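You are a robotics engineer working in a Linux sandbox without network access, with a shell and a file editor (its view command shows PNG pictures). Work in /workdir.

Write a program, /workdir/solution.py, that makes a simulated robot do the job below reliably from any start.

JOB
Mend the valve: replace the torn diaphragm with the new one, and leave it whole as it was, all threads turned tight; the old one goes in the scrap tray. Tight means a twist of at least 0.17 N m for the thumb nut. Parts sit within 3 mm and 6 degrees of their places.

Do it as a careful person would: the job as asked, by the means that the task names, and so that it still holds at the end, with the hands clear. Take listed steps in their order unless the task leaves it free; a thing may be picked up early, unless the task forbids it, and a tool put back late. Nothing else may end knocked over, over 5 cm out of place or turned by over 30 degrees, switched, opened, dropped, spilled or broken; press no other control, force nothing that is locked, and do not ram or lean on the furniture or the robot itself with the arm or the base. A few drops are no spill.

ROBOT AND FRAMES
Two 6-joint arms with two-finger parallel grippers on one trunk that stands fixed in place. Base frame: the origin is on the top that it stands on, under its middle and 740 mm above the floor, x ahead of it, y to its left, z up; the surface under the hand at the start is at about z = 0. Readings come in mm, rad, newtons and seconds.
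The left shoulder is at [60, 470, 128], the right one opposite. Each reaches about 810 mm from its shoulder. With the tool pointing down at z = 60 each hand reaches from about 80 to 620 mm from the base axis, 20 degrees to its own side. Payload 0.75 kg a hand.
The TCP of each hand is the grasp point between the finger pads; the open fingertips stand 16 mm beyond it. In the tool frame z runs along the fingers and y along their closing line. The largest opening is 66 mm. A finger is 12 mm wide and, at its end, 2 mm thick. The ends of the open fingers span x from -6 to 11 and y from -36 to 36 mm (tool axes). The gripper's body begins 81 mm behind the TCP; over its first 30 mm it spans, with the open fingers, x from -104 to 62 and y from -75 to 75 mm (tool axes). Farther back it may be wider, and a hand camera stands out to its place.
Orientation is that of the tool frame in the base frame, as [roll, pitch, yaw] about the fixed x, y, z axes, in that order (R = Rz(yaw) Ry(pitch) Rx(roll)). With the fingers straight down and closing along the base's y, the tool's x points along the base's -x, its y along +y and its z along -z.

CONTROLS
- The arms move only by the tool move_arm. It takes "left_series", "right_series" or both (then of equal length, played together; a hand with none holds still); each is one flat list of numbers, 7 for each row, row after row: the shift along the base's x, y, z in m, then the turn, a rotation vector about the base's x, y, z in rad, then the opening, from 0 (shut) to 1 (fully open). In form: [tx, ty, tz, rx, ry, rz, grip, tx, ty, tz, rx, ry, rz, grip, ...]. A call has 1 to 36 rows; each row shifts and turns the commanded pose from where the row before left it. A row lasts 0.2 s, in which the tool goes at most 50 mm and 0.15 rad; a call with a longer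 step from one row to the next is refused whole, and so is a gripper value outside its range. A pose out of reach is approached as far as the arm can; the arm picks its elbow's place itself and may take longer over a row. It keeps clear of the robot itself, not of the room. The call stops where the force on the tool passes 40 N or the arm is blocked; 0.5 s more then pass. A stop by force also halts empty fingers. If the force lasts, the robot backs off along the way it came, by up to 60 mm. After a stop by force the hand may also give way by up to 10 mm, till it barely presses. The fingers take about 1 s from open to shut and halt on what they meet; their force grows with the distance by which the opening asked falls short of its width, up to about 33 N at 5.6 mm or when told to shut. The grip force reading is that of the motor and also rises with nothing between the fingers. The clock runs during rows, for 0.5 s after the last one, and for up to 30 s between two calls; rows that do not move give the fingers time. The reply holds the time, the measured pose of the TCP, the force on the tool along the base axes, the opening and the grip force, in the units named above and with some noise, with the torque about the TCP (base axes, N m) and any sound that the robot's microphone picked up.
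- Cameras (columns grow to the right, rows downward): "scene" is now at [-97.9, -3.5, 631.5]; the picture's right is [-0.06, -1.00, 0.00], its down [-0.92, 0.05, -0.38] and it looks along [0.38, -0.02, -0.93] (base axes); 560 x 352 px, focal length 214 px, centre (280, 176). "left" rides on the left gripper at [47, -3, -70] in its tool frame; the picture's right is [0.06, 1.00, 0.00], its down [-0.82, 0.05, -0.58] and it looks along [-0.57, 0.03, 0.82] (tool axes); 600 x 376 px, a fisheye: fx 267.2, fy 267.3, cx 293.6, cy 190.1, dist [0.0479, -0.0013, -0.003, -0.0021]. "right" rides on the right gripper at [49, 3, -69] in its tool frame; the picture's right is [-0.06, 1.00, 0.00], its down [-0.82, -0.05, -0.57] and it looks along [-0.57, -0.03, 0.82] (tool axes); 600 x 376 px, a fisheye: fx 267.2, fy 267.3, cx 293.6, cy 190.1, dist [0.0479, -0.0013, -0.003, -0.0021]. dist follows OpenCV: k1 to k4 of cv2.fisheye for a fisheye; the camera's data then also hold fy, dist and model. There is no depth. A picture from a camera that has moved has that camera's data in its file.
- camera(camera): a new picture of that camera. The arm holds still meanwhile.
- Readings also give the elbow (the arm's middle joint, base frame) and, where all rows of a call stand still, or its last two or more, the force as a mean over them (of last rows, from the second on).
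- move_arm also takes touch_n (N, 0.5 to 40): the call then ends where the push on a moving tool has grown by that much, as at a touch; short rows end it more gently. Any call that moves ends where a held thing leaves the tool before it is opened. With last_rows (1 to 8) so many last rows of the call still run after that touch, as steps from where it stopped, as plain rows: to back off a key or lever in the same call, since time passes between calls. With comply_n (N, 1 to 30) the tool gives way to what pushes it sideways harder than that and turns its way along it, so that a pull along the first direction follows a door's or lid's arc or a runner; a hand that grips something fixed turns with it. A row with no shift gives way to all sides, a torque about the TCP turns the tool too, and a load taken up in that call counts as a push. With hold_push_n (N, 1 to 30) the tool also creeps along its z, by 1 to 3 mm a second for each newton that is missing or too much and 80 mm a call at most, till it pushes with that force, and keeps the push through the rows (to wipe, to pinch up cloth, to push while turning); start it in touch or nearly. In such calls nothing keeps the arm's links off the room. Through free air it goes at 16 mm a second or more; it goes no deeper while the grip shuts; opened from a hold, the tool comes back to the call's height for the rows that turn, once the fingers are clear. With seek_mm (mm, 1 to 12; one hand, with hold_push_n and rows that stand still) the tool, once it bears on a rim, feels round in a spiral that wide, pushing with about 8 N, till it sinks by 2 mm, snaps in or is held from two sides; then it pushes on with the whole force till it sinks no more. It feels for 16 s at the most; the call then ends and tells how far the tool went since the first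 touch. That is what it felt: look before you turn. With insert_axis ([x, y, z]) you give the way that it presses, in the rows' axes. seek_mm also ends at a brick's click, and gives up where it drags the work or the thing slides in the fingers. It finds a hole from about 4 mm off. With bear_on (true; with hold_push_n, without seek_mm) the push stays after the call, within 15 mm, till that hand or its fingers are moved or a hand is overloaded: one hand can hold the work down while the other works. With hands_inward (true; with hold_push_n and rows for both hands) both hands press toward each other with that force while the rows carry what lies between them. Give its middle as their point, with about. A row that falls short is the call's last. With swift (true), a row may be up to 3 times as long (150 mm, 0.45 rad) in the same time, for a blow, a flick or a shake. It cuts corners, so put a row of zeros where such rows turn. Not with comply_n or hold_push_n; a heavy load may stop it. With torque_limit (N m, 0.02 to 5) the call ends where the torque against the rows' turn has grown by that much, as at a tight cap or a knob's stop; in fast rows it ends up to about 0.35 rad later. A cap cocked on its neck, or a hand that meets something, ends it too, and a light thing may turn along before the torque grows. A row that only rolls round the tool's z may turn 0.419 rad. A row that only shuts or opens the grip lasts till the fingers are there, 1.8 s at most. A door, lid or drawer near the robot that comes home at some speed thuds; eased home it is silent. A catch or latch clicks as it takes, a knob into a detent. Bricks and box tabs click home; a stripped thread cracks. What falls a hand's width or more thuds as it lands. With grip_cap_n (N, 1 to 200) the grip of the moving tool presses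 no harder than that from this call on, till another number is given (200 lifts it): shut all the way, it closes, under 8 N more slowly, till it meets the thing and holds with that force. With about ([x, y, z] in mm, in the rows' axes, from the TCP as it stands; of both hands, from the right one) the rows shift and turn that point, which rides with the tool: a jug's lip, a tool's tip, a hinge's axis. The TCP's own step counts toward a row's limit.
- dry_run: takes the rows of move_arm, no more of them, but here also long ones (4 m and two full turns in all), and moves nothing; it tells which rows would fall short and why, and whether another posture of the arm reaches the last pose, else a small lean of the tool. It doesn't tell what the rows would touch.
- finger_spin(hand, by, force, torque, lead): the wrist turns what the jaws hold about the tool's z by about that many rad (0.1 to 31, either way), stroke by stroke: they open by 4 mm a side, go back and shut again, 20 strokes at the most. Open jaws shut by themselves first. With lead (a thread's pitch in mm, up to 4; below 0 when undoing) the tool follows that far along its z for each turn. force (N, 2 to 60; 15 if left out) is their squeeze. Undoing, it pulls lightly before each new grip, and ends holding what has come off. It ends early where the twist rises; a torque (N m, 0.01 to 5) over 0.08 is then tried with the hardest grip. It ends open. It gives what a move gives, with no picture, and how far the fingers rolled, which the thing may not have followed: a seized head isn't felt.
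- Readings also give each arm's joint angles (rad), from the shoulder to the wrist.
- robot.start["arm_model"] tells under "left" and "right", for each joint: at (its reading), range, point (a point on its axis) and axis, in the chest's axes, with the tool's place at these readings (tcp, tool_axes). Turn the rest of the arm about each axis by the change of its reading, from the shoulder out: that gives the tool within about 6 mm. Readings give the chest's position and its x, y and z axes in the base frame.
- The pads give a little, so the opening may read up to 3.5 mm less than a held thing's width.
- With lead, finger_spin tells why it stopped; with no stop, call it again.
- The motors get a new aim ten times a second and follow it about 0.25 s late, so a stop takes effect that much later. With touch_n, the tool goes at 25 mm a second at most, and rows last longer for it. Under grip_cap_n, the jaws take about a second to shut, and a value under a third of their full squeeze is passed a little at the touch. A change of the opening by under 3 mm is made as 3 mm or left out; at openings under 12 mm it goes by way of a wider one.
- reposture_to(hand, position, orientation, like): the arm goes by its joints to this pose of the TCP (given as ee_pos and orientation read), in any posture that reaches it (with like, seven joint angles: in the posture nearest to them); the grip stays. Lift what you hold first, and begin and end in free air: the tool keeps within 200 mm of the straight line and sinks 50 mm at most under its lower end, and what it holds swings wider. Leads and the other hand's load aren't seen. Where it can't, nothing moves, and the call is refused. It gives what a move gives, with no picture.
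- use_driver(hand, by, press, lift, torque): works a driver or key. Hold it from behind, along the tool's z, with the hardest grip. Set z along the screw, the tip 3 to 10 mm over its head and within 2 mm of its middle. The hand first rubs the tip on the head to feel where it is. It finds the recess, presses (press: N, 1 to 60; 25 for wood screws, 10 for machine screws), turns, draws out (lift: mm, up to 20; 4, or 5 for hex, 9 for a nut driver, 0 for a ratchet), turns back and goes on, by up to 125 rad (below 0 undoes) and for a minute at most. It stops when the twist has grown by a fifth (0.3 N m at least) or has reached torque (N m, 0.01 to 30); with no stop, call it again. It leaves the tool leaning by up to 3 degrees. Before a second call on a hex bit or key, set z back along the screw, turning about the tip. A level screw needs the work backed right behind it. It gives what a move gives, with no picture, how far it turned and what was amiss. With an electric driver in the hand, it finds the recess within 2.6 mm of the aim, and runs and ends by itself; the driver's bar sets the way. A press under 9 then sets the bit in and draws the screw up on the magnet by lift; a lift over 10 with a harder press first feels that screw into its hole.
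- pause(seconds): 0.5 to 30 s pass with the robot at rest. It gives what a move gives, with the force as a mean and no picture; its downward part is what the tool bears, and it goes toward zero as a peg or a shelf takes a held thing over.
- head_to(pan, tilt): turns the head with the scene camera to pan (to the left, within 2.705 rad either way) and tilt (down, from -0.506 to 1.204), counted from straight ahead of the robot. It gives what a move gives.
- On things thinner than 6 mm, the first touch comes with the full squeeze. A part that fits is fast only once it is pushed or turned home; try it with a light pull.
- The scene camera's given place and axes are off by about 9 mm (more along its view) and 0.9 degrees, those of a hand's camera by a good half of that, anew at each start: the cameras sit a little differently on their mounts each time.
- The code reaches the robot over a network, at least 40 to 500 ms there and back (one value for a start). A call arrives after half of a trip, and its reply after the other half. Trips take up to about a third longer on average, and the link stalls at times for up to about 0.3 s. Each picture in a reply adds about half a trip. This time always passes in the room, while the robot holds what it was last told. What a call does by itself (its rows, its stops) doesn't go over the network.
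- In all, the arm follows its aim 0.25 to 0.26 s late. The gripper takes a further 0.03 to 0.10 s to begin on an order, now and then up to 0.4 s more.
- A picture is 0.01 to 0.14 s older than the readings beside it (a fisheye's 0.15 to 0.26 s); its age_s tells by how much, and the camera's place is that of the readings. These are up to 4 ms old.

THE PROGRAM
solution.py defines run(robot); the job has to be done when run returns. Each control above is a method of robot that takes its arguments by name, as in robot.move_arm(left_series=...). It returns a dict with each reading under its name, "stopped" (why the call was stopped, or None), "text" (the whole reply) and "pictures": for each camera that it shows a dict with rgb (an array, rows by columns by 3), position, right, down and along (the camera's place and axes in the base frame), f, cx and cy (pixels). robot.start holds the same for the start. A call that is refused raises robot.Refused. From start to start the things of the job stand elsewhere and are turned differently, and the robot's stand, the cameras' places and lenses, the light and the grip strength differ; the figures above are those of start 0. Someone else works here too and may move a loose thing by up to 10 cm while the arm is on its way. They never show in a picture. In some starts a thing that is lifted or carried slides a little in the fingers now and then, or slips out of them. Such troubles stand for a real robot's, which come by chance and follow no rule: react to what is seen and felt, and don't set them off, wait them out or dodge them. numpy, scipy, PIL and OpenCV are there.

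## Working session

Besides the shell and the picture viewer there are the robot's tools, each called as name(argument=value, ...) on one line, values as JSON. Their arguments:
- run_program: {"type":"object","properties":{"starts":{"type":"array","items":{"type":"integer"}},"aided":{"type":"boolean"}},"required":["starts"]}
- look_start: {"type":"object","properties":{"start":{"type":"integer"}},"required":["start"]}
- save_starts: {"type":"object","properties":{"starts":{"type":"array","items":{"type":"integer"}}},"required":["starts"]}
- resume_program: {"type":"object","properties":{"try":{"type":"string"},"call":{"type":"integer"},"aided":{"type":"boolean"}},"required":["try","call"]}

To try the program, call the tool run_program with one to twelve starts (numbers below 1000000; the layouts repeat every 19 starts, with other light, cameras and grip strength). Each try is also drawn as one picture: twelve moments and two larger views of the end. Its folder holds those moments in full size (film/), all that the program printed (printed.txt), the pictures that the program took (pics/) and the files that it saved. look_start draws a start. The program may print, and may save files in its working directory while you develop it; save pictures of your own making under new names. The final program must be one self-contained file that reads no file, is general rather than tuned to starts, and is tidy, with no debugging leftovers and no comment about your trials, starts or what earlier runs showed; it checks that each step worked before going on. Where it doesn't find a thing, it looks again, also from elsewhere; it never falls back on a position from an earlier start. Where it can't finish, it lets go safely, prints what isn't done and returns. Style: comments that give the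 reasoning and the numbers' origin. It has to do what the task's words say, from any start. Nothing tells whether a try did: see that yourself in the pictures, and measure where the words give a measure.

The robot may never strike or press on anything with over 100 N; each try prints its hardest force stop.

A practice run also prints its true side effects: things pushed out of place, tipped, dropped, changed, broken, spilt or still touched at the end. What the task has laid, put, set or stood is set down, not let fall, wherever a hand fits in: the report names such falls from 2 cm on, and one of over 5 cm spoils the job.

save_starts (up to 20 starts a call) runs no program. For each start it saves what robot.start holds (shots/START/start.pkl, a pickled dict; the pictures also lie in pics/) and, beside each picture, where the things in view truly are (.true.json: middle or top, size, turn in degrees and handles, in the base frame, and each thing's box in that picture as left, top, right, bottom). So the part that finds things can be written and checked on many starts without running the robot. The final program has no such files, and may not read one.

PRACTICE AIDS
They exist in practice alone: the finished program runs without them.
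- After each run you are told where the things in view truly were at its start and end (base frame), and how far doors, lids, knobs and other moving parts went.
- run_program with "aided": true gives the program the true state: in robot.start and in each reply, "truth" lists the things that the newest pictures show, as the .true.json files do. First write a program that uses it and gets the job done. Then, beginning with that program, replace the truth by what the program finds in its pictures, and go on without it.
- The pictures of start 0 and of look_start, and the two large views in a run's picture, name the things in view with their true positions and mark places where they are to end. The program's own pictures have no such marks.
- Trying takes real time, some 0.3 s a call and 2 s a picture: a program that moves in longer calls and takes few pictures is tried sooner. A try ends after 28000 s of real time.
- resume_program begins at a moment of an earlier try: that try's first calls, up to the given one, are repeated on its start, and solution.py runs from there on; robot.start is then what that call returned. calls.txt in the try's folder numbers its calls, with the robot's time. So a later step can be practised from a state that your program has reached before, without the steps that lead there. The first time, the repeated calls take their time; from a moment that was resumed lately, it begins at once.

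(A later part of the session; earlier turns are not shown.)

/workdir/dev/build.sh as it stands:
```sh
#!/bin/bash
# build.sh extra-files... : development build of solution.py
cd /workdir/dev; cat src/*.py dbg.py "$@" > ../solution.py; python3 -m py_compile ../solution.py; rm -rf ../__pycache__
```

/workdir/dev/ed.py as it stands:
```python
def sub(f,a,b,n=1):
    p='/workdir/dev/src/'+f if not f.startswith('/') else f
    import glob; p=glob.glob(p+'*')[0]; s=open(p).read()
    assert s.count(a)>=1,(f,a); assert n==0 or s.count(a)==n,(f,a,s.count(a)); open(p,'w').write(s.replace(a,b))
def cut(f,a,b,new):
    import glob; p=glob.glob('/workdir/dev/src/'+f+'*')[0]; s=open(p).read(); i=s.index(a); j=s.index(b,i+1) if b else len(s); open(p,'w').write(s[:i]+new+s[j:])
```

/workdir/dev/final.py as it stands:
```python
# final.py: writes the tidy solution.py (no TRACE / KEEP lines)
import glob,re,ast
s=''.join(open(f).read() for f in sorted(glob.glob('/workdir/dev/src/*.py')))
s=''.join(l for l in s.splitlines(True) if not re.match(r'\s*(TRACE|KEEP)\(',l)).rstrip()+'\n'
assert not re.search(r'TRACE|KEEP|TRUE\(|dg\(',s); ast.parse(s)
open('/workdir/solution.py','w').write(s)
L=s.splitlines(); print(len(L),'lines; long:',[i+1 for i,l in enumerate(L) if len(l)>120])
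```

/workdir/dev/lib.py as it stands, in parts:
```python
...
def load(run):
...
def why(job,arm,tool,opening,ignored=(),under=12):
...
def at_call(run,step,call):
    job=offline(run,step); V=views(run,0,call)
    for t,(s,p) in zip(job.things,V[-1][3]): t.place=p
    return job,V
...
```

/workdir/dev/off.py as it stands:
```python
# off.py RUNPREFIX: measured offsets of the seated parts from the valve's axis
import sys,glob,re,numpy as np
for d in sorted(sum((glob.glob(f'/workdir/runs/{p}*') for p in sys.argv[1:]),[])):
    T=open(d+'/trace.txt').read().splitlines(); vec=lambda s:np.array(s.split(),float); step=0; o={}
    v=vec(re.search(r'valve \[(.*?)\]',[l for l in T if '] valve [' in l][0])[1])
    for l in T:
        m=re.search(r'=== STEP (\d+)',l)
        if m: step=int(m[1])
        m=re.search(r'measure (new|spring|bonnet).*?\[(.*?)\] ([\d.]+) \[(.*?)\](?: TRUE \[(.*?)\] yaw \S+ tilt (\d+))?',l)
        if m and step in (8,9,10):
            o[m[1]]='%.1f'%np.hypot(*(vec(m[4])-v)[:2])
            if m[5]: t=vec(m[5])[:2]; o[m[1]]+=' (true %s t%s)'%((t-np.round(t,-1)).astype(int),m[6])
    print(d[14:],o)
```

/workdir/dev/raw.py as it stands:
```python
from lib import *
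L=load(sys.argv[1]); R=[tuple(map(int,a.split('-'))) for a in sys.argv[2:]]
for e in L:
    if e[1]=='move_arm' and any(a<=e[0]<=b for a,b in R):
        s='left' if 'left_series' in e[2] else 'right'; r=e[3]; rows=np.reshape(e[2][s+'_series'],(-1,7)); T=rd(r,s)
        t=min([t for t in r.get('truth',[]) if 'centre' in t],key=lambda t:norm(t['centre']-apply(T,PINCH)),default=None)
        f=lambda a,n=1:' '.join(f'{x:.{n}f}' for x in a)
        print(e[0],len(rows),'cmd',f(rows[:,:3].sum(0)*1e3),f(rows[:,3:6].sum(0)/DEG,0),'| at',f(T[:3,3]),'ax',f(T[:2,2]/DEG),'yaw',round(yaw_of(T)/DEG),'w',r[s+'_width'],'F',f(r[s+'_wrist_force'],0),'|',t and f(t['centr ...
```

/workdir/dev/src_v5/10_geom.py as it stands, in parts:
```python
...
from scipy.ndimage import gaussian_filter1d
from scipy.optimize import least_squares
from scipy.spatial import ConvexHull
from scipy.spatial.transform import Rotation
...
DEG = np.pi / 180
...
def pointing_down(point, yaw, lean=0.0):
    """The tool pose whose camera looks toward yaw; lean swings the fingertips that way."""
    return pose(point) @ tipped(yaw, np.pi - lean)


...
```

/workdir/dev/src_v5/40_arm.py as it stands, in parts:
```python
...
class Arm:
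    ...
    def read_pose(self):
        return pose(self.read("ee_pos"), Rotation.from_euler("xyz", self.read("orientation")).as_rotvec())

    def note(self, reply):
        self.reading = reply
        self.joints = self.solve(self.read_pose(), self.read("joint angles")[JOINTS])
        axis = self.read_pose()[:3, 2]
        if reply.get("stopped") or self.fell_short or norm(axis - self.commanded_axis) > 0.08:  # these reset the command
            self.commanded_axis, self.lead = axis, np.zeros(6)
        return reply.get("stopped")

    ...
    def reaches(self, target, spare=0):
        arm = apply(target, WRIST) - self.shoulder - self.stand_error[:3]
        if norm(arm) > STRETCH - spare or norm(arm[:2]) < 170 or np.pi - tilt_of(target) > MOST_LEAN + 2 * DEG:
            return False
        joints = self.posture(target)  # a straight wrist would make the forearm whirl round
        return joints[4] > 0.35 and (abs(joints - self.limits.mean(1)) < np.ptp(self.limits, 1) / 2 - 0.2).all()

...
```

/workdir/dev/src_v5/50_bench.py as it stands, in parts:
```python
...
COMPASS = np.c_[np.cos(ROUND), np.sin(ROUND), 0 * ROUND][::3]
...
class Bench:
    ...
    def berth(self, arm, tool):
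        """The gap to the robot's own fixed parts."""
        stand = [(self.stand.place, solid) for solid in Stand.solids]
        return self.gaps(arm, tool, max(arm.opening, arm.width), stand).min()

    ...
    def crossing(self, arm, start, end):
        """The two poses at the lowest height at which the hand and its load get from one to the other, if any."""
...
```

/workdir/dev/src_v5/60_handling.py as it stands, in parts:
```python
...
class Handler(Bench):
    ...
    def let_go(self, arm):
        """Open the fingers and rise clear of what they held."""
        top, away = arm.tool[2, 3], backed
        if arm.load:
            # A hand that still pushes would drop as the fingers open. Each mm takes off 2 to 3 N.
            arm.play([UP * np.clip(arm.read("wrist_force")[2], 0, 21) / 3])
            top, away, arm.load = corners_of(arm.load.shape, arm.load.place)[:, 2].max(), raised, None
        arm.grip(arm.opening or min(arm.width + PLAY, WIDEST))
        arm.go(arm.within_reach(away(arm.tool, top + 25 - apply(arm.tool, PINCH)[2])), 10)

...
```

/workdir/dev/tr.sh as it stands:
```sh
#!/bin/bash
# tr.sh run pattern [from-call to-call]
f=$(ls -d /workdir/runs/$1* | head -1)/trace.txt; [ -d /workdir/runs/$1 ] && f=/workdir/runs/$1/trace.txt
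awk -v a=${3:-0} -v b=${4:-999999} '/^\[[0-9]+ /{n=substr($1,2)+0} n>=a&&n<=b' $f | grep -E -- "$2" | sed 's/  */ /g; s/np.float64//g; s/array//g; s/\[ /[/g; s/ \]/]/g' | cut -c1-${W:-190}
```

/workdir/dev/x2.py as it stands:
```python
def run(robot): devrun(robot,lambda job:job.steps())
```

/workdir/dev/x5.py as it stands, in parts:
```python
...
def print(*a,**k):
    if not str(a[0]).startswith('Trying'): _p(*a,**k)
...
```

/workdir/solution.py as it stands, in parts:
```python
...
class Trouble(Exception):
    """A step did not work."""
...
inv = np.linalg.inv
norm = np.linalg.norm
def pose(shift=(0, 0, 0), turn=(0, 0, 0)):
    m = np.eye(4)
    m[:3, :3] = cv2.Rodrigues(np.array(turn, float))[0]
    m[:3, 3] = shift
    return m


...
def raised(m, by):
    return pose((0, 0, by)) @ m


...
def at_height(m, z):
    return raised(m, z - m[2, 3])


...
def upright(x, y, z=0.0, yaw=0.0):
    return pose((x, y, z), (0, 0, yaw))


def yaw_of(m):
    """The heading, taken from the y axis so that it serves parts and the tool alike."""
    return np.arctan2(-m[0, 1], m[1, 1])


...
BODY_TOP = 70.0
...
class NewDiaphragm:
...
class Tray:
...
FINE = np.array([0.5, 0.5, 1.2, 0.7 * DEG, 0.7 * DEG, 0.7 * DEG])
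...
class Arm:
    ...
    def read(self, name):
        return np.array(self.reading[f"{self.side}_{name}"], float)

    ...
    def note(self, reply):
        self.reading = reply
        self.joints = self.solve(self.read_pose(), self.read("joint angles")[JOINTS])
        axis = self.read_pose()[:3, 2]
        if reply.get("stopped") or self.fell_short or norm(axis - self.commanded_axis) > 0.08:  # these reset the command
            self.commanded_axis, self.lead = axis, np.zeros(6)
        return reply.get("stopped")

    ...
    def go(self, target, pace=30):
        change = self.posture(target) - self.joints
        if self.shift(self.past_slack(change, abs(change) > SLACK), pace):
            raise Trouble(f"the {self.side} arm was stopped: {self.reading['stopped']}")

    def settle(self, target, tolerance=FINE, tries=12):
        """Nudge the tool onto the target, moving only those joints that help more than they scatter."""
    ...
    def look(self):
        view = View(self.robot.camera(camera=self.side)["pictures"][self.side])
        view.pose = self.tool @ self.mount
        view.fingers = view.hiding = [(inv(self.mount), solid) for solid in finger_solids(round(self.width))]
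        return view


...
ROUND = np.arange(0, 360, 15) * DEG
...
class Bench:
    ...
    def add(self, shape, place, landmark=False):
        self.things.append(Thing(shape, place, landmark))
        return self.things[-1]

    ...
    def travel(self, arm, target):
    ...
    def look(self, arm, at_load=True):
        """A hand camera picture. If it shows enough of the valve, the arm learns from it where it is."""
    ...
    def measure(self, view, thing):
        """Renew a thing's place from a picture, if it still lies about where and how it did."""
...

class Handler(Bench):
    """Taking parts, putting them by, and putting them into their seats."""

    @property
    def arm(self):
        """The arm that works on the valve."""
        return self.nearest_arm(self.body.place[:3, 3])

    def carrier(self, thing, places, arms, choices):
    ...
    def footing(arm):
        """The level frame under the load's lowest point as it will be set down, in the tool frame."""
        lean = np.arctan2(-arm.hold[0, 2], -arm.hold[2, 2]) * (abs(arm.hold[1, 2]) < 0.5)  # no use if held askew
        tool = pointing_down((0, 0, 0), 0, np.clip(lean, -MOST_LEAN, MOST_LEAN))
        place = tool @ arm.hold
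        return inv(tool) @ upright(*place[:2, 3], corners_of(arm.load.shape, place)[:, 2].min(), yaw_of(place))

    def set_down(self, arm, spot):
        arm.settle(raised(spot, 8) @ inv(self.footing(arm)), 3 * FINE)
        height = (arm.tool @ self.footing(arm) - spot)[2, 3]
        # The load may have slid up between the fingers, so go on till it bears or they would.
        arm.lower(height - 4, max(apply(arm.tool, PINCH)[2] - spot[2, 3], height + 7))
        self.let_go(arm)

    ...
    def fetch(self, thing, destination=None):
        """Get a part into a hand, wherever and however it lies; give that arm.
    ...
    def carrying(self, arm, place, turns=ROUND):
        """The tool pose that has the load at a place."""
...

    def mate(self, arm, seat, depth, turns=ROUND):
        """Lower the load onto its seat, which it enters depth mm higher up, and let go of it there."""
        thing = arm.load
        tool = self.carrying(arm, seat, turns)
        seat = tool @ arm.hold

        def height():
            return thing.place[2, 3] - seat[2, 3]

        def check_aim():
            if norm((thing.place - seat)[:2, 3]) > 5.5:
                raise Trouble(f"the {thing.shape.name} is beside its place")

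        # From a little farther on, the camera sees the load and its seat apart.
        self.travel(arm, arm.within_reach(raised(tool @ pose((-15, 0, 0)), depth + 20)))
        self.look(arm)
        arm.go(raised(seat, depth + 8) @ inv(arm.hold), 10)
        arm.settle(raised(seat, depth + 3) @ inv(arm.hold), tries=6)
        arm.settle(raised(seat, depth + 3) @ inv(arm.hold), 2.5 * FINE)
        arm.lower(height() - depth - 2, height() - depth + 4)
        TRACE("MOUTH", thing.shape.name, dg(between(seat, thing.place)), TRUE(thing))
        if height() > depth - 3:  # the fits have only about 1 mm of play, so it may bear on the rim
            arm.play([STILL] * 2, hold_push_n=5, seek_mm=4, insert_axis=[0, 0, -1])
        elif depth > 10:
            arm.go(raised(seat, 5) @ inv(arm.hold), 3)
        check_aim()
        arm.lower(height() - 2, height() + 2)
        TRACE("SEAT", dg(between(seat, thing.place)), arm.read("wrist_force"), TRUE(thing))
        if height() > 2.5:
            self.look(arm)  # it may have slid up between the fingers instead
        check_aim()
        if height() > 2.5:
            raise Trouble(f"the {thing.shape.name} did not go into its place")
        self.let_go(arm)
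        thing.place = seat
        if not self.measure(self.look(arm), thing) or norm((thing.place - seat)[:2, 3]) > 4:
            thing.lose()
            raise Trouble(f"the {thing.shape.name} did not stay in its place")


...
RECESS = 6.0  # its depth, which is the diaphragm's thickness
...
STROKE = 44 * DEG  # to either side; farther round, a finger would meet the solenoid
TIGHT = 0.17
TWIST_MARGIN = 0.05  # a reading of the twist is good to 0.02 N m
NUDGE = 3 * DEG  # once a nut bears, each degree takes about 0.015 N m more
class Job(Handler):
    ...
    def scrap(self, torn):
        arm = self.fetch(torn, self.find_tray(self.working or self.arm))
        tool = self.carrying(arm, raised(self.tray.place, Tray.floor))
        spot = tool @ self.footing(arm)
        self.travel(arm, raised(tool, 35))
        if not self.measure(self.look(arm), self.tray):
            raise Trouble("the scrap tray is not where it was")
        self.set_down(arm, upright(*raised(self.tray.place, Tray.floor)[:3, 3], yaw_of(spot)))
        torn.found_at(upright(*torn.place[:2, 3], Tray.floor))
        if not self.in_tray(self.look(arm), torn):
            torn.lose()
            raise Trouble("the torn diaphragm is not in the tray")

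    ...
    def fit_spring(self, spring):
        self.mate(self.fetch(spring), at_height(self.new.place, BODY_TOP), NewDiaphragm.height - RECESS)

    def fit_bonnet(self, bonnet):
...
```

```bash
cd /workdir/dev; cat > e1.py <<'EOF'
from ed import *
sub('60_','''    def mate(self, arm, seat, depth, turns=ROUND):
        """Lower the load onto its seat, which it enters depth mm higher up, and let go of it there."""
        thing = arm.load
        tool = self.carrying(arm, seat, turns)
        seat = tool @ arm.hold
''','''    def mate(self, arm, seat, depth, turns=ROUND, aside=(0, 0)):
        """Lower the load onto its seat, which it enters depth mm higher up and so far aside, and let go."""
        thing = arm.load
        tool = self.carrying(arm, seat, turns)
        seat = tool @ arm.hold
        mouth = pose((*aside, depth)) @ seat
''')
sub('60_','''        arm.go(raised(seat, depth + 8) @ inv(arm.hold), 10)
        arm.settle(raised(seat, depth + 3) @ inv(arm.hold), tries=6)
        arm.settle(raised(seat, depth + 3) @ inv(arm.hold), 2.5 * FINE)
''','''        arm.go(raised(mouth, 8) @ inv(arm.hold), 10)
        arm.settle(raised(mouth, 3) @ inv(arm.hold), tries=6)
        arm.settle(raised(mouth, 3) @ inv(arm.hold), 2.5 * FINE)
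''')
sub('60_','norm((thing.place - seat)[:2, 3]) > 4:','norm((thing.place - seat)[:2, 3]) > IN_PLACE:')
sub('60_','''class Handler(Bench):''','''IN_PLACE = 3.0  # mm, as the job asks


class Handler(Bench):''')
sub('70_','''        self.mate(self.fetch(spring), at_height(self.new.place, BODY_TOP), NewDiaphragm.height - RECESS)
''','''        stem = (self.new.place - self.new.seat)[:2, 3]  # the diaphragm has 1 mm of play in its recess
        self.mate(self.fetch(spring), spring.seat, NewDiaphragm.height - RECESS, aside=stem)
''')
sub('70_','''        tool = self.carrying(arm, raised(self.tray.place, Tray.floor))
        spot = tool @ self.footing(arm)
        self.travel(arm, raised(tool, 35))
        if not self.measure(self.look(arm), self.tray):
            raise Trouble("the scrap tray is not where it was")
        self.set_down(arm, upright(*raised(self.tray.place, Tray.floor)[:3, 3], yaw_of(spot)))
''','''        tool = self.carrying(arm, raised(self.tray.place, Tray.floor))
        # A leaning hand sees all four walls only from farther back.
        self.travel(arm, pose((*(-70 * tool[:2, 2]), 35)) @ tool)
        if not self.measure(self.look(arm), self.tray):
            raise Trouble("the scrap tray is not where it was")
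        spot = upright(*raised(self.tray.place, Tray.floor)[:3, 3], yaw_of(tool @ self.footing(arm)))
        self.travel(arm, raised(spot, 35) @ inv(self.footing(arm)))
        self.set_down(arm, spot)
''')
sub('70_','TIGHT = 0.17\n','TIGHT = 0.17  # N m, as the job asks\n')
sub('40_','''        if reply.get("stopped") or self.fell_short or norm(axis - self.commanded_axis) > 0.08:  # these reset the command
            self.commanded_axis, self.lead = axis, np.zeros(6)
''','''        if reply.get("stopped") or self.fell_short or norm(axis - self.commanded_axis) > 0.08:
            self.commanded_axis, self.lead = axis, np.zeros(6)  # a stop makes the measured pose the commanded one
''')
EOF
python3 e1.py; python3 final.py; python3 - <<'EOF'
import ast,re
s=open('/workdir/solution.py').read(); t=ast.parse(s)
names=set()
for n in ast.walk(t):
    if isinstance(n,(ast.FunctionDef,ast.ClassDef)): names.add(n.name)
    elif isinstance(n,ast.Name) and isinstance(n.ctx,ast.Store): names.add(n.id)
    elif isinstance(n,ast.arg): names.add(n.arg)
    elif isinstance(n,ast.alias): names.add(n.asname or n.name)
    elif isinstance(n,ast.Attribute) and isinstance(n.ctx,ast.Store): names.add(n.attr)
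used={n.id for n in ast.walk(t) if isinstance(n,ast.Name) and isinstance(n.ctx,ast.Load)}|{n.attr for n in ast.walk(t) if isinstance(n,ast.Attribute) and isinstance(n.ctx,ast.Load)}
print('unused',names-used)
for f in ast.walk(t):
    if isinstance(f,ast.FunctionDef):
        st={n.id for n in ast.walk(f) if isinstance(n,ast.Name) and isinstance(n.ctx,ast.Store)}|{a.arg for a in f.args.args}
        ld={n.id for n in ast.walk(f) if isinstance(n,ast.Name) and isinstance(n.ctx,ast.Load)}
        if st-ld-{'_','self'}: print(f.name,st-ld-{'_','self'})
print(re.findall(r'.*at_load.*',s))
EOF
```

```text
1906 lines; long: []
unused {'least_squares', 'run', '_'}
outline {'eye'}
['    def look(self, arm, at_load=True):', '        if arm.load and at_load:']
```

```bash
cd /workdir/dev; python3 - <<'EOF'
from ed import *
sub('00_','from scipy.optimize import least_squares\n','')
sub('50_','def look(self, arm, at_load=True):','def look(self, arm):')
sub('50_','if arm.load and at_load:','if arm.load:')
EOF
python3 final.py; rm -rf src_v6; cp -r src src_v6; ./build.sh x2.py
```

```text
1906 lines; long: []Traceback (most recent call last):
  File "<stdin>", line 2, in <module>
  File "/workdir/dev/ed.py", line 4, in sub
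    assert s.count(a)>=1,(f,a); assert n==0 or s.count(a)==n,(f,a,s.count(a)); open(p,'w').write(s.replace(a,b))
           ^^^^^^^^^^^^^
AssertionError: ('00_', 'from scipy.optimize import least_squares\n')
```

run_program(starts=[512,513,514,515,516,517,518,519,520,521,522,523])

```text
start 512: the program ran to its end; ended at 2034 s after 1403 calls; force stops 0; side effects: none; picture: runs/041_start512/film.png
truly, at the start (base frame, mm): new diaphragm middle [154.0, -58.0, 12.0], turned -20.0 degrees; valve bonnet middle [210.0, 150.0, 106.0], turned -90.0 degrees; thumb nut middle [168.0, 192.0, 85.0], turned -90.0 degrees; thumb nut middle [252.0, 192.0, 85.0], turned -90.0 degrees; thumb nut middle [168.0, 108.0, 85.0], turned -90.0 degrees; thumb nut middle [252.0, 108.0, 85.0], turned -90.0 degrees; scrap tray top [180.0, -180.0, 4.0], turned -90.0 degrees; leaflet middle [466.0, 85.0, 133.0], turned -82.0 degrees; scrap tray middle [180.0, -180.0, 11.0], turned -90.0 degrees
truly, at the end (base frame, mm): valve bonnet middle [210.0, 150.0, 106.0], turned -90.0 degrees; thumb nut middle [168.0, 192.0, 86.0], turned -36.0 degrees; thumb nut middle [252.0, 192.0, 86.0], turned -125.0 degrees; thumb nut middle [168.0, 108.0, 86.0], turned 57.0 degrees; thumb nut middle [252.0, 108.0, 86.0], turned -107.0 degrees; torn diaphragm middle [181.0, -182.0, 16.0], turned -134.0 degrees; scrap tray top [180.0, -182.0, 4.0], turned -90.0 degrees
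Trying again: the new diaphragm did not stay in its place.
ALL DONE

start 513: the program ran to its end; ended at 2416 s after 1491 calls; force stops 0; side effects: none; picture: runs/041_start513/film.png
truly, at the start (base frame, mm): new diaphragm middle [143.0, 216.0, 12.0], turned 10.0 degrees; valve bonnet middle [260.0, 100.0, 106.0], turned -90.0 degrees; thumb nut middle [218.0, 142.0, 85.0], turned -90.0 degrees; thumb nut middle [302.0, 142.0, 85.0], turned -90.0 degrees; thumb nut middle [218.0, 58.0, 85.0], turned -90.0 degrees; thumb nut middle [302.0, 58.0, 85.0], turned -90.0 degrees; scrap tray top [227.0, -143.0, 4.0], turned -54.0 degrees; leaflet middle [495.0, 97.0, 133.0], turned -92.0 degrees
truly, at the end (base frame, mm): valve bonnet middle [260.0, 100.0, 106.0], turned -90.0 degrees; thumb nut middle [218.0, 142.0, 86.0], turned -66.0 degrees; thumb nut middle [302.0, 142.0, 86.0], turned -125.0 degrees; thumb nut middle [218.0, 58.0, 86.0], turned 87.0 degrees; thumb nut middle [302.0, 58.0, 86.0], turned -106.0 degrees; torn diaphragm middle [229.0, -146.0, 16.0], turned 96.0 degrees; scrap tray top [227.0, -144.0, 4.0], turned -54.0 degrees
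Trying again: the thumb nut slipped out of the fingers.
ALL DONE

start 514: the program ran to its end; ended at 2402 s after 1584 calls; force stops 0; side effects: none; picture: runs/041_start514/film.png
truly, at the start (base frame, mm): new diaphragm middle [101.0, -89.0, 12.0], turned 87.0 degrees; valve bonnet middle [210.0, 50.0, 106.0], turned -90.0 degrees; thumb nut middle [168.0, 92.0, 85.0], turned -90.0 degrees; thumb nut middle [252.0, 92.0, 85.0], turned -90.0 degrees; thumb nut middle [168.0, 8.0, 85.0], turned -90.0 degrees; thumb nut middle [252.0, 8.0, 85.0], turned -90.0 degrees; scrap tray top [151.0, -244.0, 4.0], turned 60.0 degrees; leaflet middle [458.0, 190.0, 133.0], turned -77.0 degrees; scrap tray middle [151.0, -244.0, 11.0], turned 60.0 degrees
truly, at the end (base frame, mm): valve bonnet middle [211.0, 49.0, 106.0], turned -90.0 degrees; thumb nut middle [168.0, 92.0, 86.0], turned -83.0 degrees; thumb nut middle [252.0, 92.0, 86.0], turned -77.0 degrees; thumb nut middle [168.0, 8.0, 86.0], turned -124.0 degrees; thumb nut middle [252.0, 8.0, 86.0], turned -109.0 degrees; torn diaphragm middle [150.0, -249.0, 16.0], turned -105.0 degrees; scrap tray top [151.0, -245.0, 4.0], turned 60.0 degrees; scrap tray middle [151.0, -245.0, 11.0], turned 60.0 degrees; leaflet middle [458.0, 190.0, 133.0], turned -77.0 degrees
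Trying again: the bonnet slipped out of the fingers.
Trying again: the thumb nut slipped out of the fingers.
ALL DONE

start 515: the program ran to its end; ended at 2074 s after 1524 calls; force stops 0; side effects: none; picture: runs/041_start515/film.png
truly, at the start (base frame, mm): new diaphragm middle [33.0, 138.0, 12.0], turned 1.0 degrees; valve bonnet middle [210.0, 150.0, 106.0], turned -90.0 degrees; thumb nut middle [168.0, 192.0, 85.0], turned -90.0 degrees; thumb nut middle [252.0, 192.0, 85.0], turned -90.0 degrees; thumb nut middle [168.0, 108.0, 85.0], turned -90.0 degrees; thumb nut middle [252.0, 108.0, 85.0], turned -90.0 degrees; scrap tray top [180.0, -180.0, 4.0], turned -90.0 degrees; leaflet middle [452.0, 220.0, 133.0], turned -87.0 degrees; scrap tray middle [180.0, -180.0, 11.0], turned -90.0 degrees
truly, at the end (base frame, mm): valve bonnet middle [209.0, 149.0, 106.0], turned -90.0 degrees; thumb nut middle [168.0, 192.0, 86.0], turned -78.0 degrees; thumb nut middle [252.0, 192.0, 86.0], turned -80.0 degrees; thumb nut middle [168.0, 108.0, 86.0], turned -123.0 degrees; thumb nut middle [252.0, 108.0, 86.0], turned -138.0 degrees; torn diaphragm middle [180.0, -175.0, 16.0], turned 61.0 degrees; scrap tray top [179.0, -176.0, 4.0], turned -90.0 degrees; leaflet middle [452.0, 220.0, 133.0], turned -87.0 degrees
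ALL DONE

start 516: the program ran to its end; ended at 2067 s after 1406 calls; force stops 0; side effects: none; picture: runs/041_start516/film.png
truly, at the start (base frame, mm): new diaphragm middle [313.0, -44.0, 12.0], turned 87.0 degrees; valve bonnet middle [90.0, -150.0, 106.0], turned 90.0 degrees; thumb nut middle [132.0, -192.0, 85.0], turned 90.0 degrees; thumb nut middle [48.0, -192.0, 85.0], turned 90.0 degrees; thumb nut middle [132.0, -108.0, 85.0], turned 90.0 degrees; thumb nut middle [48.0, -108.0, 85.0], turned 90.0 degrees; scrap tray top [120.0, 180.0, 4.0], turned 90.0 degrees
truly, at the end (base frame, mm): valve bonnet middle [90.0, -149.0, 106.0], turned 90.0 degrees; thumb nut middle [132.0, -192.0, 86.0], turned 52.0 degrees; thumb nut middle [48.0, -192.0, 86.0], turned 28.0 degrees; thumb nut middle [132.0, -108.0, 86.0], turned 109.0 degrees; thumb nut middle [48.0, -108.0, 86.0], turned 60.0 degrees; torn diaphragm middle [120.0, 186.0, 16.0], turned -60.0 degrees; scrap tray top [120.0, 180.0, 4.0], turned 90.0 degrees
Trying again: the bonnet slipped out of the fingers.
ALL DONE

start 517: the program ran to its end; ended at 2464 s after 1503 calls; force stops 0; side effects: none; picture: runs/041_start517/film.png
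truly, at the start (base frame, mm): new diaphragm middle [257.0, -30.0, 12.0], turned -120.0 degrees; valve bonnet middle [210.0, 150.0, 106.0], turned -90.0 degrees; thumb nut middle [168.0, 192.0, 85.0], turned -90.0 degrees; thumb nut middle [252.0, 192.0, 85.0], turned -90.0 degrees; thumb nut middle [168.0, 108.0, 85.0], turned -90.0 degrees; thumb nut middle [252.0, 108.0, 85.0], turned -90.0 degrees; scrap tray top [180.0, -180.0, 4.0], turned -90.0 degrees; leaflet middle [408.0, 258.0, 133.0], turned -96.0 degrees; scrap tray middle [180.0, -180.0, 11.0], turned -90.0 degrees
truly, at the end (base frame, mm): valve bonnet middle [210.0, 150.0, 106.0], turned -90.0 degrees; thumb nut middle [168.0, 192.0, 86.0], turned -157.0 degrees; thumb nut middle [252.0, 192.0, 86.0], turned -125.0 degrees; thumb nut middle [168.0, 108.0, 86.0], turned 48.0 degrees; thumb nut middle [252.0, 108.0, 86.0], turned -109.0 degrees; torn diaphragm middle [179.0, -183.0, 16.0], turned 60.0 degrees; scrap tray top [180.0, -182.0, 4.0], turned -90.0 degrees; leaflet middle [408.0, 258.0, 133.0], turned -96.0 degrees
Trying again: the thumb nut is not where it was.
Trying again: the thumb nut is not where it was.
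ALL DONE

start 518: the program ran to its end; ended at 2201 s after 1405 calls; force stops 0; side effects: none; picture: runs/041_start518/film.png
truly, at the start (base frame, mm): new diaphragm middle [262.0, -8.0, 12.0], turned 106.0 degrees; valve bonnet middle [160.0, 100.0, 106.0], turned -90.0 degrees; thumb nut middle [118.0, 142.0, 85.0], turned -90.0 degrees; thumb nut middle [202.0, 142.0, 85.0], turned -90.0 degrees; thumb nut middle [118.0, 58.0, 85.0], turned -90.0 degrees; thumb nut middle [202.0, 58.0, 85.0], turned -90.0 degrees; scrap tray top [130.0, -230.0, 4.0], turned -90.0 degrees; leaflet middle [448.0, 100.0, 133.0], turned -88.0 degrees; scrap tray middle [130.0, -230.0, 11.0], turned -90.0 degrees
truly, at the end (base frame, mm): valve bonnet middle [160.0, 100.0, 106.0], turned -90.0 degrees; thumb nut middle [118.0, 142.0, 86.0], turned -77.0 degrees; thumb nut middle [202.0, 142.0, 86.0], turned -80.0 degrees; thumb nut middle [118.0, 58.0, 86.0], turned -76.0 degrees; thumb nut middle [202.0, 58.0, 86.0], turned -84.0 degrees; torn diaphragm middle [127.0, -238.0, 16.0], turned 45.0 degrees; scrap tray top [130.0, -231.0, 4.0], turned -90.0 degrees; scrap tray middle [130.0, -231.0, 11.0], turned -90.0 degrees
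ALL DONE

start 519: the program ran to its end; ended at 2386 s after 1476 calls; force stops 0; side effects: none; picture: runs/041_start519/film.png
truly, at the start (base frame, mm): new diaphragm middle [114.0, 117.0, 12.0], turned -58.0 degrees; valve bonnet middle [310.0, 150.0, 106.0], turned -90.0 degrees; thumb nut middle [268.0, 192.0, 85.0], turned -90.0 degrees; thumb nut middle [352.0, 192.0, 85.0], turned -90.0 degrees; thumb nut middle [268.0, 108.0, 85.0], turned -90.0 degrees; thumb nut middle [352.0, 108.0, 85.0], turned -90.0 degrees; scrap tray top [324.0, -69.0, 4.0], turned -133.0 degrees; leaflet middle [547.0, 110.0, 133.0], turned -92.0 degrees
truly, at the end (base frame, mm): valve bonnet middle [310.0, 150.0, 106.0], turned -91.0 degrees; thumb nut middle [268.0, 192.0, 86.0], turned 178.0 degrees; thumb nut middle [352.0, 192.0, 86.0], turned -125.0 degrees; thumb nut middle [268.0, 108.0, 86.0], turned -112.0 degrees; thumb nut middle [352.0, 108.0, 86.0], turned -89.0 degrees; torn diaphragm middle [328.0, -72.0, 16.0], turned 92.0 degrees; scrap tray top [324.0, -70.0, 4.0], turned -133.0 degrees
ALL DONE

start 520: the program ran to its end; ended at 2109 s after 1429 calls; force stops 0; side effects: none; picture: runs/041_start520/film.png
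truly, at the start (base frame, mm): new diaphragm middle [246.0, 37.0, 12.0], turned 97.0 degrees; valve bonnet middle [160.0, 100.0, 106.0], turned -90.0 degrees; thumb nut middle [118.0, 142.0, 85.0], turned -90.0 degrees; thumb nut middle [202.0, 142.0, 85.0], turned -90.0 degrees; thumb nut middle [118.0, 58.0, 85.0], turned -90.0 degrees; thumb nut middle [202.0, 58.0, 85.0], turned -90.0 degrees; scrap tray top [130.0, -230.0, 4.0], turned -90.0 degrees; leaflet middle [409.0, 218.0, 133.0], turned -88.0 degrees; scrap tray middle [130.0, -230.0, 11.0], turned -90.0 degrees
truly, at the end (base frame, mm): valve bonnet middle [160.0, 100.0, 106.0], turned -90.0 degrees; thumb nut middle [118.0, 142.0, 86.0], turned -80.0 degrees; thumb nut middle [202.0, 142.0, 86.0], turned -146.0 degrees; thumb nut middle [118.0, 58.0, 86.0], turned -77.0 degrees; thumb nut middle [202.0, 58.0, 86.0], turned -126.0 degrees; torn diaphragm middle [129.0, -239.0, 16.0], turned 45.0 degrees; scrap tray top [130.0, -230.0, 4.0], turned -90.0 degrees; leaflet middle [409.0, 218.0, 133.0], turned -88.0 degrees; scrap tray middle [130.0, -230.0, 11.0], turned -90.0 degrees
Trying again: the new diaphragm is not where it was.
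ALL DONE

start 521: the program ran to its end; ended at 628 s after 327 calls; force stops 0; side effects: none; picture: runs/041_start521/film.png
truly, at the start (base frame, mm): new diaphragm middle [147.0, -33.0, 12.0], turned -53.0 degrees; valve bonnet middle [210.0, 150.0, 106.0], turned -90.0 degrees; thumb nut middle [168.0, 192.0, 85.0], turned -90.0 degrees; thumb nut middle [252.0, 192.0, 85.0], turned -90.0 degrees; thumb nut middle [168.0, 108.0, 85.0], turned -90.0 degrees; thumb nut middle [252.0, 108.0, 85.0], turned -90.0 degrees; scrap tray top [180.0, -180.0, 4.0], turned -90.0 degrees; leaflet middle [478.0, 152.0, 133.0], turned -96.0 degrees; scrap tray middle [180.0, -180.0, 11.0], turned -90.0 degrees
truly, at the end (base frame, mm): new diaphragm middle [147.0, -33.0, 12.0], turned -53.0 degrees; valve bonnet middle [210.0, 150.0, 106.0], turned -90.0 degrees; thumb nut middle [168.0, 192.0, 86.0], turned -90.0 degrees; thumb nut middle [87.0, 227.0, 8.0], turned 36.0 degrees; thumb nut middle [75.0, 89.0, 12.0], turned 66.0 degrees; thumb nut middle [252.0, 108.0, 86.0], turned -90.0 degrees; scrap tray top [180.0, -180.0, 4.0], turned -90.0 degrees; scrap tray middle [180.0, -180.0, 11.0], turned -90.0 degrees
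Trying again: the thumb nut slipped out of the fingers.
Trying again: there is no clear way for the hand.
Trying again: there is no clear way for the hand.
Trying again: there is no clear way for the hand.
Trying again: there is no clear way for the hand.
Trying again: there is no clear way for the hand.
FAILED in step 2 NoWay('there is no clear way for the hand')

start 522: the program ran to its end; ended at 2925 s after 1735 calls; force stops 0; side effects: none; picture: runs/041_start522/film.png
truly, at the start (base frame, mm): new diaphragm middle [107.0, -112.0, 12.0], turned -28.0 degrees; valve bonnet middle [160.0, 100.0, 106.0], turned -90.0 degrees; thumb nut middle [118.0, 142.0, 85.0], turned -90.0 degrees; thumb nut middle [202.0, 142.0, 85.0], turned -90.0 degrees; thumb nut middle [118.0, 58.0, 85.0], turned -90.0 degrees; thumb nut middle [202.0, 58.0, 85.0], turned -90.0 degrees; scrap tray top [130.0, -230.0, 4.0], turned -90.0 degrees; leaflet middle [384.0, 229.0, 133.0], turned -81.0 degrees; scrap tray middle [130.0, -230.0, 11.0], turned -90.0 degrees
truly, at the end (base frame, mm): valve bonnet middle [159.0, 100.0, 106.0], turned -90.0 degrees; thumb nut middle [118.0, 142.0, 86.0], turned -69.0 degrees; thumb nut middle [202.0, 142.0, 86.0], turned 143.0 degrees; thumb nut middle [118.0, 58.0, 86.0], turned -65.0 degrees; thumb nut middle [202.0, 58.0, 86.0], turned 70.0 degrees; torn diaphragm middle [129.0, -234.0, 16.0], turned 45.0 degrees; scrap tray top [130.0, -230.0, 4.0], turned -90.0 degrees; leaflet middle [384.0, 229.0, 133.0], turned -81.0 degrees; scrap tray middle [130.0, -230.0, 11.0], turned -90.0 degrees
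Trying again: the thumb nut slipped out of the fingers.
Trying again: the thumb nut slipped out of the fingers.
Trying again: the thumb nut slipped out of the fingers.
Trying again: the thumb nut slipped out of the fingers.
Trying again: the fingers did not get hold of the thumb nut.
Trying again: the thumb nut slipped out of the fingers.
ALL DONE

start 523: the program ran to its end; ended at 2314 s after 1406 calls; force stops 0; side effects: none; picture: runs/041_start523/film.png
truly, at the start (base frame, mm): new diaphragm middle [119.0, -46.0, 12.0], turned 129.0 degrees; valve bonnet middle [210.0, 150.0, 106.0], turned -90.0 degrees; thumb nut middle [168.0, 192.0, 85.0], turned -90.0 degrees; thumb nut middle [252.0, 192.0, 85.0], turned -90.0 degrees; thumb nut middle [168.0, 108.0, 85.0], turned -90.0 degrees; thumb nut middle [252.0, 108.0, 85.0], turned -90.0 degrees; scrap tray top [180.0, -180.0, 4.0], turned -90.0 degrees; leaflet middle [430.0, 74.0, 133.0], turned -100.0 degrees; scrap tray middle [180.0, -180.0, 11.0], turned -90.0 degrees
truly, at the end (base frame, mm): valve bonnet middle [210.0, 150.0, 106.0], turned -90.0 degrees; thumb nut middle [168.0, 192.0, 86.0], turned 154.0 degrees; thumb nut middle [252.0, 192.0, 86.0], turned -81.0 degrees; thumb nut middle [168.0, 108.0, 86.0], turned -76.0 degrees; thumb nut middle [252.0, 108.0, 86.0], turned -109.0 degrees; torn diaphragm middle [181.0, -184.0, 16.0], turned -132.0 degrees; scrap tray top [181.0, -180.0, 4.0], turned -90.0 degrees; scrap tray middle [181.0, -180.0, 11.0], turned -90.0 degrees
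ALL DONE
```

```bash
cd /workdir/dev; grep -n "least_squares" src/*; W=170 ./tr.sh 041_start521 'travel|TROUBLE|carrier|reach|examine|valve|File|Error' 296 330 | head -40
```

```text
src/10_geom.py:8:from scipy.optimize import least_squares
[317 531s] TROUBLE there is no clear way for the hand
[319 545s] TROUBLE there is no clear way for the hand
[321 563s] TROUBLE there is no clear way for the hand
[323 584s] TROUBLE there is no clear way for the hand
[325 607s] reply move_arm {'right hand out of reach, approached as far as the arm can': "row 4 (row 4: the arm would meet the robot's body; short by 9.0 mm and 0.0 rad)"}
[325 607s] TROUBLE there is no clear way for the hand
[327 628s] reply move_arm {'right hand out of reach, approached as far as the arm can': "row 1 (row 1: the arm would meet the robot's body; short by 8.0 mm and 0.0 rad)"}
 File "solution.py", line 2001, in devrun
 File "solution.py", line 1887, in persist
 File "solution.py", line 1377, in find
 File "solution.py", line 1168, in overviews
 File "solution.py", line 1135, in rest
 self.travel(arm, pointing_down((arm.shoulder[0] + 220, arm.shoulder[1], 330), 0))
 File "solution.py", line 1119, in travel
 File "solution.py", line 1111, in route
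```

```bash
cd /workdir/dev; python3 dr.py 041_start522 041_start517 041_start512 | cut -c1-300; W=170 ./tr.sh 041_start512 'measure new|SEAT|MOUTH new' 0 800 | head -8
```

```text
041_start512!669 the new diaphragm did not stay in its plac |x[0,1.0,140,0.17] FOUND? 
041_start517!1243 the thumb nut is not where it was |x[0,0.94,47,0.56] FOUND? !1272 the thumb nut is not where it was |x[0,0.97,90,0.57] FOUND? 
041_start522
 572 DROP thumb |x[180,0.96,0,0.73] FOUND? |x[90,0.88,47,0.43] FOUND? 
 644 DROP thumb |x[90,0.85,47,0.41] FOUND? 
 945 DROP thumb |x[180,0.98,47,0.51] FOUND? 
 979 DROP thumb |x[180,0.98,0,0.75] FOUND? !1020 the fingers did not get hold of the thumb  |x[90,0.81,47,0.53] FOUND? |x[0,0.98,47,0.54] FOUND? 
 1363 DROP thumb |x[0,1.0,180,0.73] FOUND? 
[640 886s] measure new diaphragm [-1.72 -1.05 0.06 0.04 -0.05 0.] 1.0 [165.22 -51.62 0.06] 
[661 911s] MOUTH new diaphragm [-0.03 -0.99 3.28 0.82 0.81 0.18] 
[665 931s] SEAT [2.76 2.43 -0.24 2.55 1.63 -3.27] [-6.3 7.3 19.7] 
[669 935s] measure new diaphragm [7.67 -9.95 0.03 0.01 -0. -0.] 0.308 [226.12 147.69 64.03] 
[709 995s] MOUTH new diaphragm [0.07 1.47 1.87 0.67 0.48 0.09] 
[712 998s] SEAT [-0.42 1.93 -0.17 1.04 0.65 0.2] [-2.2 3.3 16.3] 
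[716 1002s] measure new diaphragm [-0.46 1.56 -0.06 -0.02 0. -0.] 1.0 [217.99 159.2 63.94] 
[742 1034s] SEAT [-0.34 1.87 -2.5 1.26 0.55 0.11] [-1.5 1.1 1.7] 
```

```bash
cd /workdir/dev; W=150 ./tr.sh 041_start521 'travel|TROUBLE|carrier|reach|examine|valve|calibrated' 0 316 | grep -E "valve|calib|^\[(2[6-9]|3)[0-9]+ " | tail -22; python3 raw.py 041_start521 316-319
```

```text
[32 53s] travel left [248.01 199.51 200.] -118.211 heights [200, 200, 200]
[35 58s] travel left [196.29 200.15 200.] -63.211 heights [200, 200, 200]
[38 62s] travel left [166.11 158.16 200.] -8.211 heights [200, 200, 200]
[40 65s] calibrated [0.63 0. 0.4 -1.23 3.02 -0.27] [23.98 -2.36 0.41] [0.03 0.14 -0.31 -0.12 0.09 -0.04]
[260 433s] examine thumb nut [118. -1. 0.] [(90, (0.96)), (47, (0.47))]
[260 433s] carrier left 180.0 inf
[260 433s] carrier right 56.985 3151.441
[260 433s] travel right [136.14 -14.49 54.62] 135.0 heights [90, 90, 55]
[273 472s] travel right [109.49 76.68 47.18] 9.353 heights [164, 164, 47]
[275 481s] reply move_arm {'right hand out of reach, approached as far as the arm can': 'row 21 (row 21: the arm is stretched; short by 6.0 mm and 0.1
[279 487s] reply move_arm {'right hand out of reach, approached as far as the arm can': "row 5 (row 5: the arm would meet the robot's body; short by 8
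[280 488s] reply move_arm {'right hand out of reach, approached as far as the arm can': "row 1 (row 1: the arm would meet the robot's body; short by 2
[281 489s] reply move_arm {'right hand out of reach, approached as far as the arm can': "row 1 (row 1: the arm would meet the robot's body; short by 1
[282 490s] reply move_arm {'right hand out of reach, approached as far as the arm can': "row 1 (row 1: the arm would meet the robot's body; short by 1
[283 491s] reply move_arm {'right hand out of reach, approached as far as the arm can': "row 1 (row 1: the arm would meet the robot's body; short by 2
[284 492s] reply move_arm {'right hand out of reach, approached as far as the arm can': "row 1 (row 1: the arm would meet the robot's body; short by 1
[285 493s] reply move_arm {'right hand out of reach, approached as far as the arm can': "row 1 (row 1: the arm would meet the robot's body; short by 2
[286 494s] reply move_arm {'right hand out of reach, approached as far as the arm can': "row 1 (row 1: the arm would meet the robot's body; short by 1
[287 495s] reply move_arm {'right hand out of reach, approached as far as the arm can': "row 1 (row 1: the arm would meet the robot's body; short by 1
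[288 496s] reply move_arm {'right hand out of reach, approached as far as the arm can': "row 1 (row 1: the arm would meet the robot's body; short by 2
[289 497s] reply move_arm {'right hand out of reach, approached as far as the arm can': "row 1 (row 1: the arm would meet the robot's body; short by 1
[290 498s] reply move_arm {'right hand out of reach, approached as far as the arm can': "row 1 (row 1: the arm would meet the robot's body; short by 2
316 2 cmd 0.0 0.0 0.0 0 0 0 | at 71.4 90.7 40.3 ax 18.2 8.0 yaw 21 w 35.6 F 1 -0 -2 | None
317 6 cmd -0.3 2.1 47.3 1 0 -0 | at 71.4 93.9 82.2 ax 18.3 8.2 yaw 21 w 35.6 F 0 1 -2 | None
318 2 cmd 0.0 0.0 0.0 0 0 0 | at 71.3 94.1 84.0 ax 18.3 8.4 yaw 21 w 35.6 F -1 3 -1 | None
319 5 cmd -14.1 -3.1 37.0 0 -0 0 | at 57.6 93.3 119.4 ax 18.5 8.3 yaw 21 w 35.6 F 1 1 -2 | None
```

```bash
cd /workdir/dev; cat >> lib.py <<'EOF'
def state_at(run,step,call):
    job,V=at_call(run,step,call); L=load(run); r=[e for e in L if e[0]<=call and e[1]=='move_arm'][-1][3]
    for a in job.arms: a.note(r); a.opening=a.width
    return job
EOF
python3 - <<'EOF'
from lib import *
job=state_at('041_start521',2,315); arm=job.arms[1]; print('stand',job.stand.place[:3,3],[a.stand_error[:3] for a in job.arms],job.body.place[:3,3],arm.joint_error/DEG)
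t=arm.tool; print(t[:3,3],t[:3,2],arm.read_pose()[:3,3],'berth',job.berth(arm,t),why(job,arm,t,36,under=25))
print([round(job.berth(arm,raised(t,z))) for z in range(0,300,30)])
rest=pointing_down((280,-470,330),0)
for o in COMPASS:
    a=pose(120*o)@t; print(o.round(1),arm.reaches(a),round(job.berth(arm,a)),bool(job.crossing(arm,t,a)),bool(job.crossing(arm,a,rest)))
for c in (275,279,285):
    job=state_at('041_start521',2,c); arm=job.arms[1]; t=arm.tool; print(c,t[:3,3],t[:3,2],round(yaw_of(t)/DEG),'berth',round(job.berth(arm,t)),end=' read-frame berth '); job.stand.place=np.eye(4); print(round(job.berth(arm,arm.read_pose())),why(job,arm,arm.read_pose(),24,under=30)[:3])
EOF
W=170 ./tr.sh 041_start521 '.' 272 316 | grep -v "lower\|row 1: the arm would"; python3 raw.py 041_start521 274-279
```

```text
stand [40.71 -6.   -0.  ] [array([23.54, -1.7 , -0.39]), array([ 57.43,  -9.63, -11.94])] [221.53 150.16   0.  ] [ 4.54 -0.91 -0.61  0.34  2.03  7.22]
[83.09 79.27 37.62] [ 0.32  0.13 -0.94] [71.2 91.7 40.3] berth -42.19050236999096 [('Stand', 0, 'hand2', -3), ('Stand', 0, 'fing2', -12), ('Stand', 0, 'fing3', -10), ('Stand', 1, 'hand0', -23), ('Stand', 1, 'hand1', -5), ('Stand', 1, 'hand2', 9), ('Stand', 1, 'hand3', 4), ('Stand', 1, 'fing2', -8), ('Stand', 1, 'fing3', -13), ('Stand', 2, 'hand0', -13), ('Stand', 2, 'hand1', -5), ('Stand', 2, 'hand2', 9), ('Stand', 2, 'hand3', -4), ('Nut', 0, 'fing0', 19), ('Nut', 0, 'fing2', 2), ('Nut', 1, 'fing0', 17), ('Nut', 1, 'fing2', 6), ('top', 0, 'fing0', 20), ('top', 0, 'fing2', 19)]
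[-42, -31, -21, -10, -5, 1, 9, -3, 4, 11]
[1. 0. 0.] True 38 False True
[0.7 0.7 0. ] False -2 False True
[0. 1. 0.] False -44 False False
[-0.7  0.7  0. ] False -38 False False
[-1.  0.  0.] True -69 False False
[-0.7 -0.7  0. ] True -61 False False
[-0. -1.  0.] True -35 False False
[ 0.7 -0.7  0. ] True -14 False False
275 [105.29  59.72 159.95] [ 0.05 -0.1  -0.99] 15 berth 12 read-frame berth 74 [('Stand', 2, 'hand2', 27)]
279 [82.92 80.15 37.82] [ 0.32  0.13 -0.94] 17 berth -42 read-frame berth -13 [('Stand', 0, 'hand2', -3), ('Stand', 0, 'fing2', 15), ('Stand', 0, 'fing3', 5)]
285 [83.06 79.67 37.82] [ 0.32  0.13 -0.94] 17 berth -42 read-frame berth -14 [('Stand', 0, 'hand2', -3), ('Stand', 0, 'fing2', 14), ('Stand', 0, 'fing3', 5)]
[272 472s] hold thumb nut [0.52 0.97 -0.32 -0.32 -1.6 -0.72] 0.653 [8.82 4.82 8.78] 
[273 472s] leaflet [490.92 149.97 5.68] 1.0
[273 472s] travel right [109.49 76.68 47.18] 9.353 heights [164, 164, 47]
[275 481s] reply move_arm {'right hand out of reach, approached as far as the arm can': 'row 21 (row 21: the arm is stretched; short by 6.0 mm and 0.105 rad)'}
[278 485s] hold thumb nut [0.06 0.18 -0.26 -0.13 0.42 -0.1] 0.922 [8.88 5. 8.53] 
[279 487s] reply move_arm {'right hand out of reach, approached as far as the arm can': "row 5 (row 5: the arm would meet the robot's body; short by 8.0 mm and 0.105 rad)
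[290 498s] settle 12 [11.95 -4.35 -10.93 1.19 -22.81 -5.19]
274 8 cmd 0.7 6.6 103.0 1 0 -0 | at 128.5 -10.9 156.6 ax -24.7 27.1 yaw 135 w 23.7 F 0 -0 -3 | None
275 22 cmd -39.6 88.5 -3.3 -59 -1 -115 | at 93.4 74.1 162.0 ax 1.9 -4.0 yaw 18 w 23.7 F -0 -3 -0 | None
276 8 cmd -1.9 17.6 -95.5 2 -0 -8 | at 92.9 91.2 67.4 ax 1.7 -2.0 yaw 11 w 23.7 F -1 2 1 | None
277 4 cmd -1.0 -1.8 -31.4 -1 0 0 | at 91.7 89.6 39.1 ax 1.7 -3.0 yaw 11 w 23.7 F 1 0 1 | None
279 8 cmd -35.4 10.6 37.2 19 -34 18 | at 71.1 92.6 40.5 ax 18.2 8.4 yaw 21 w 23.7 F -1 6 -1 | None
```

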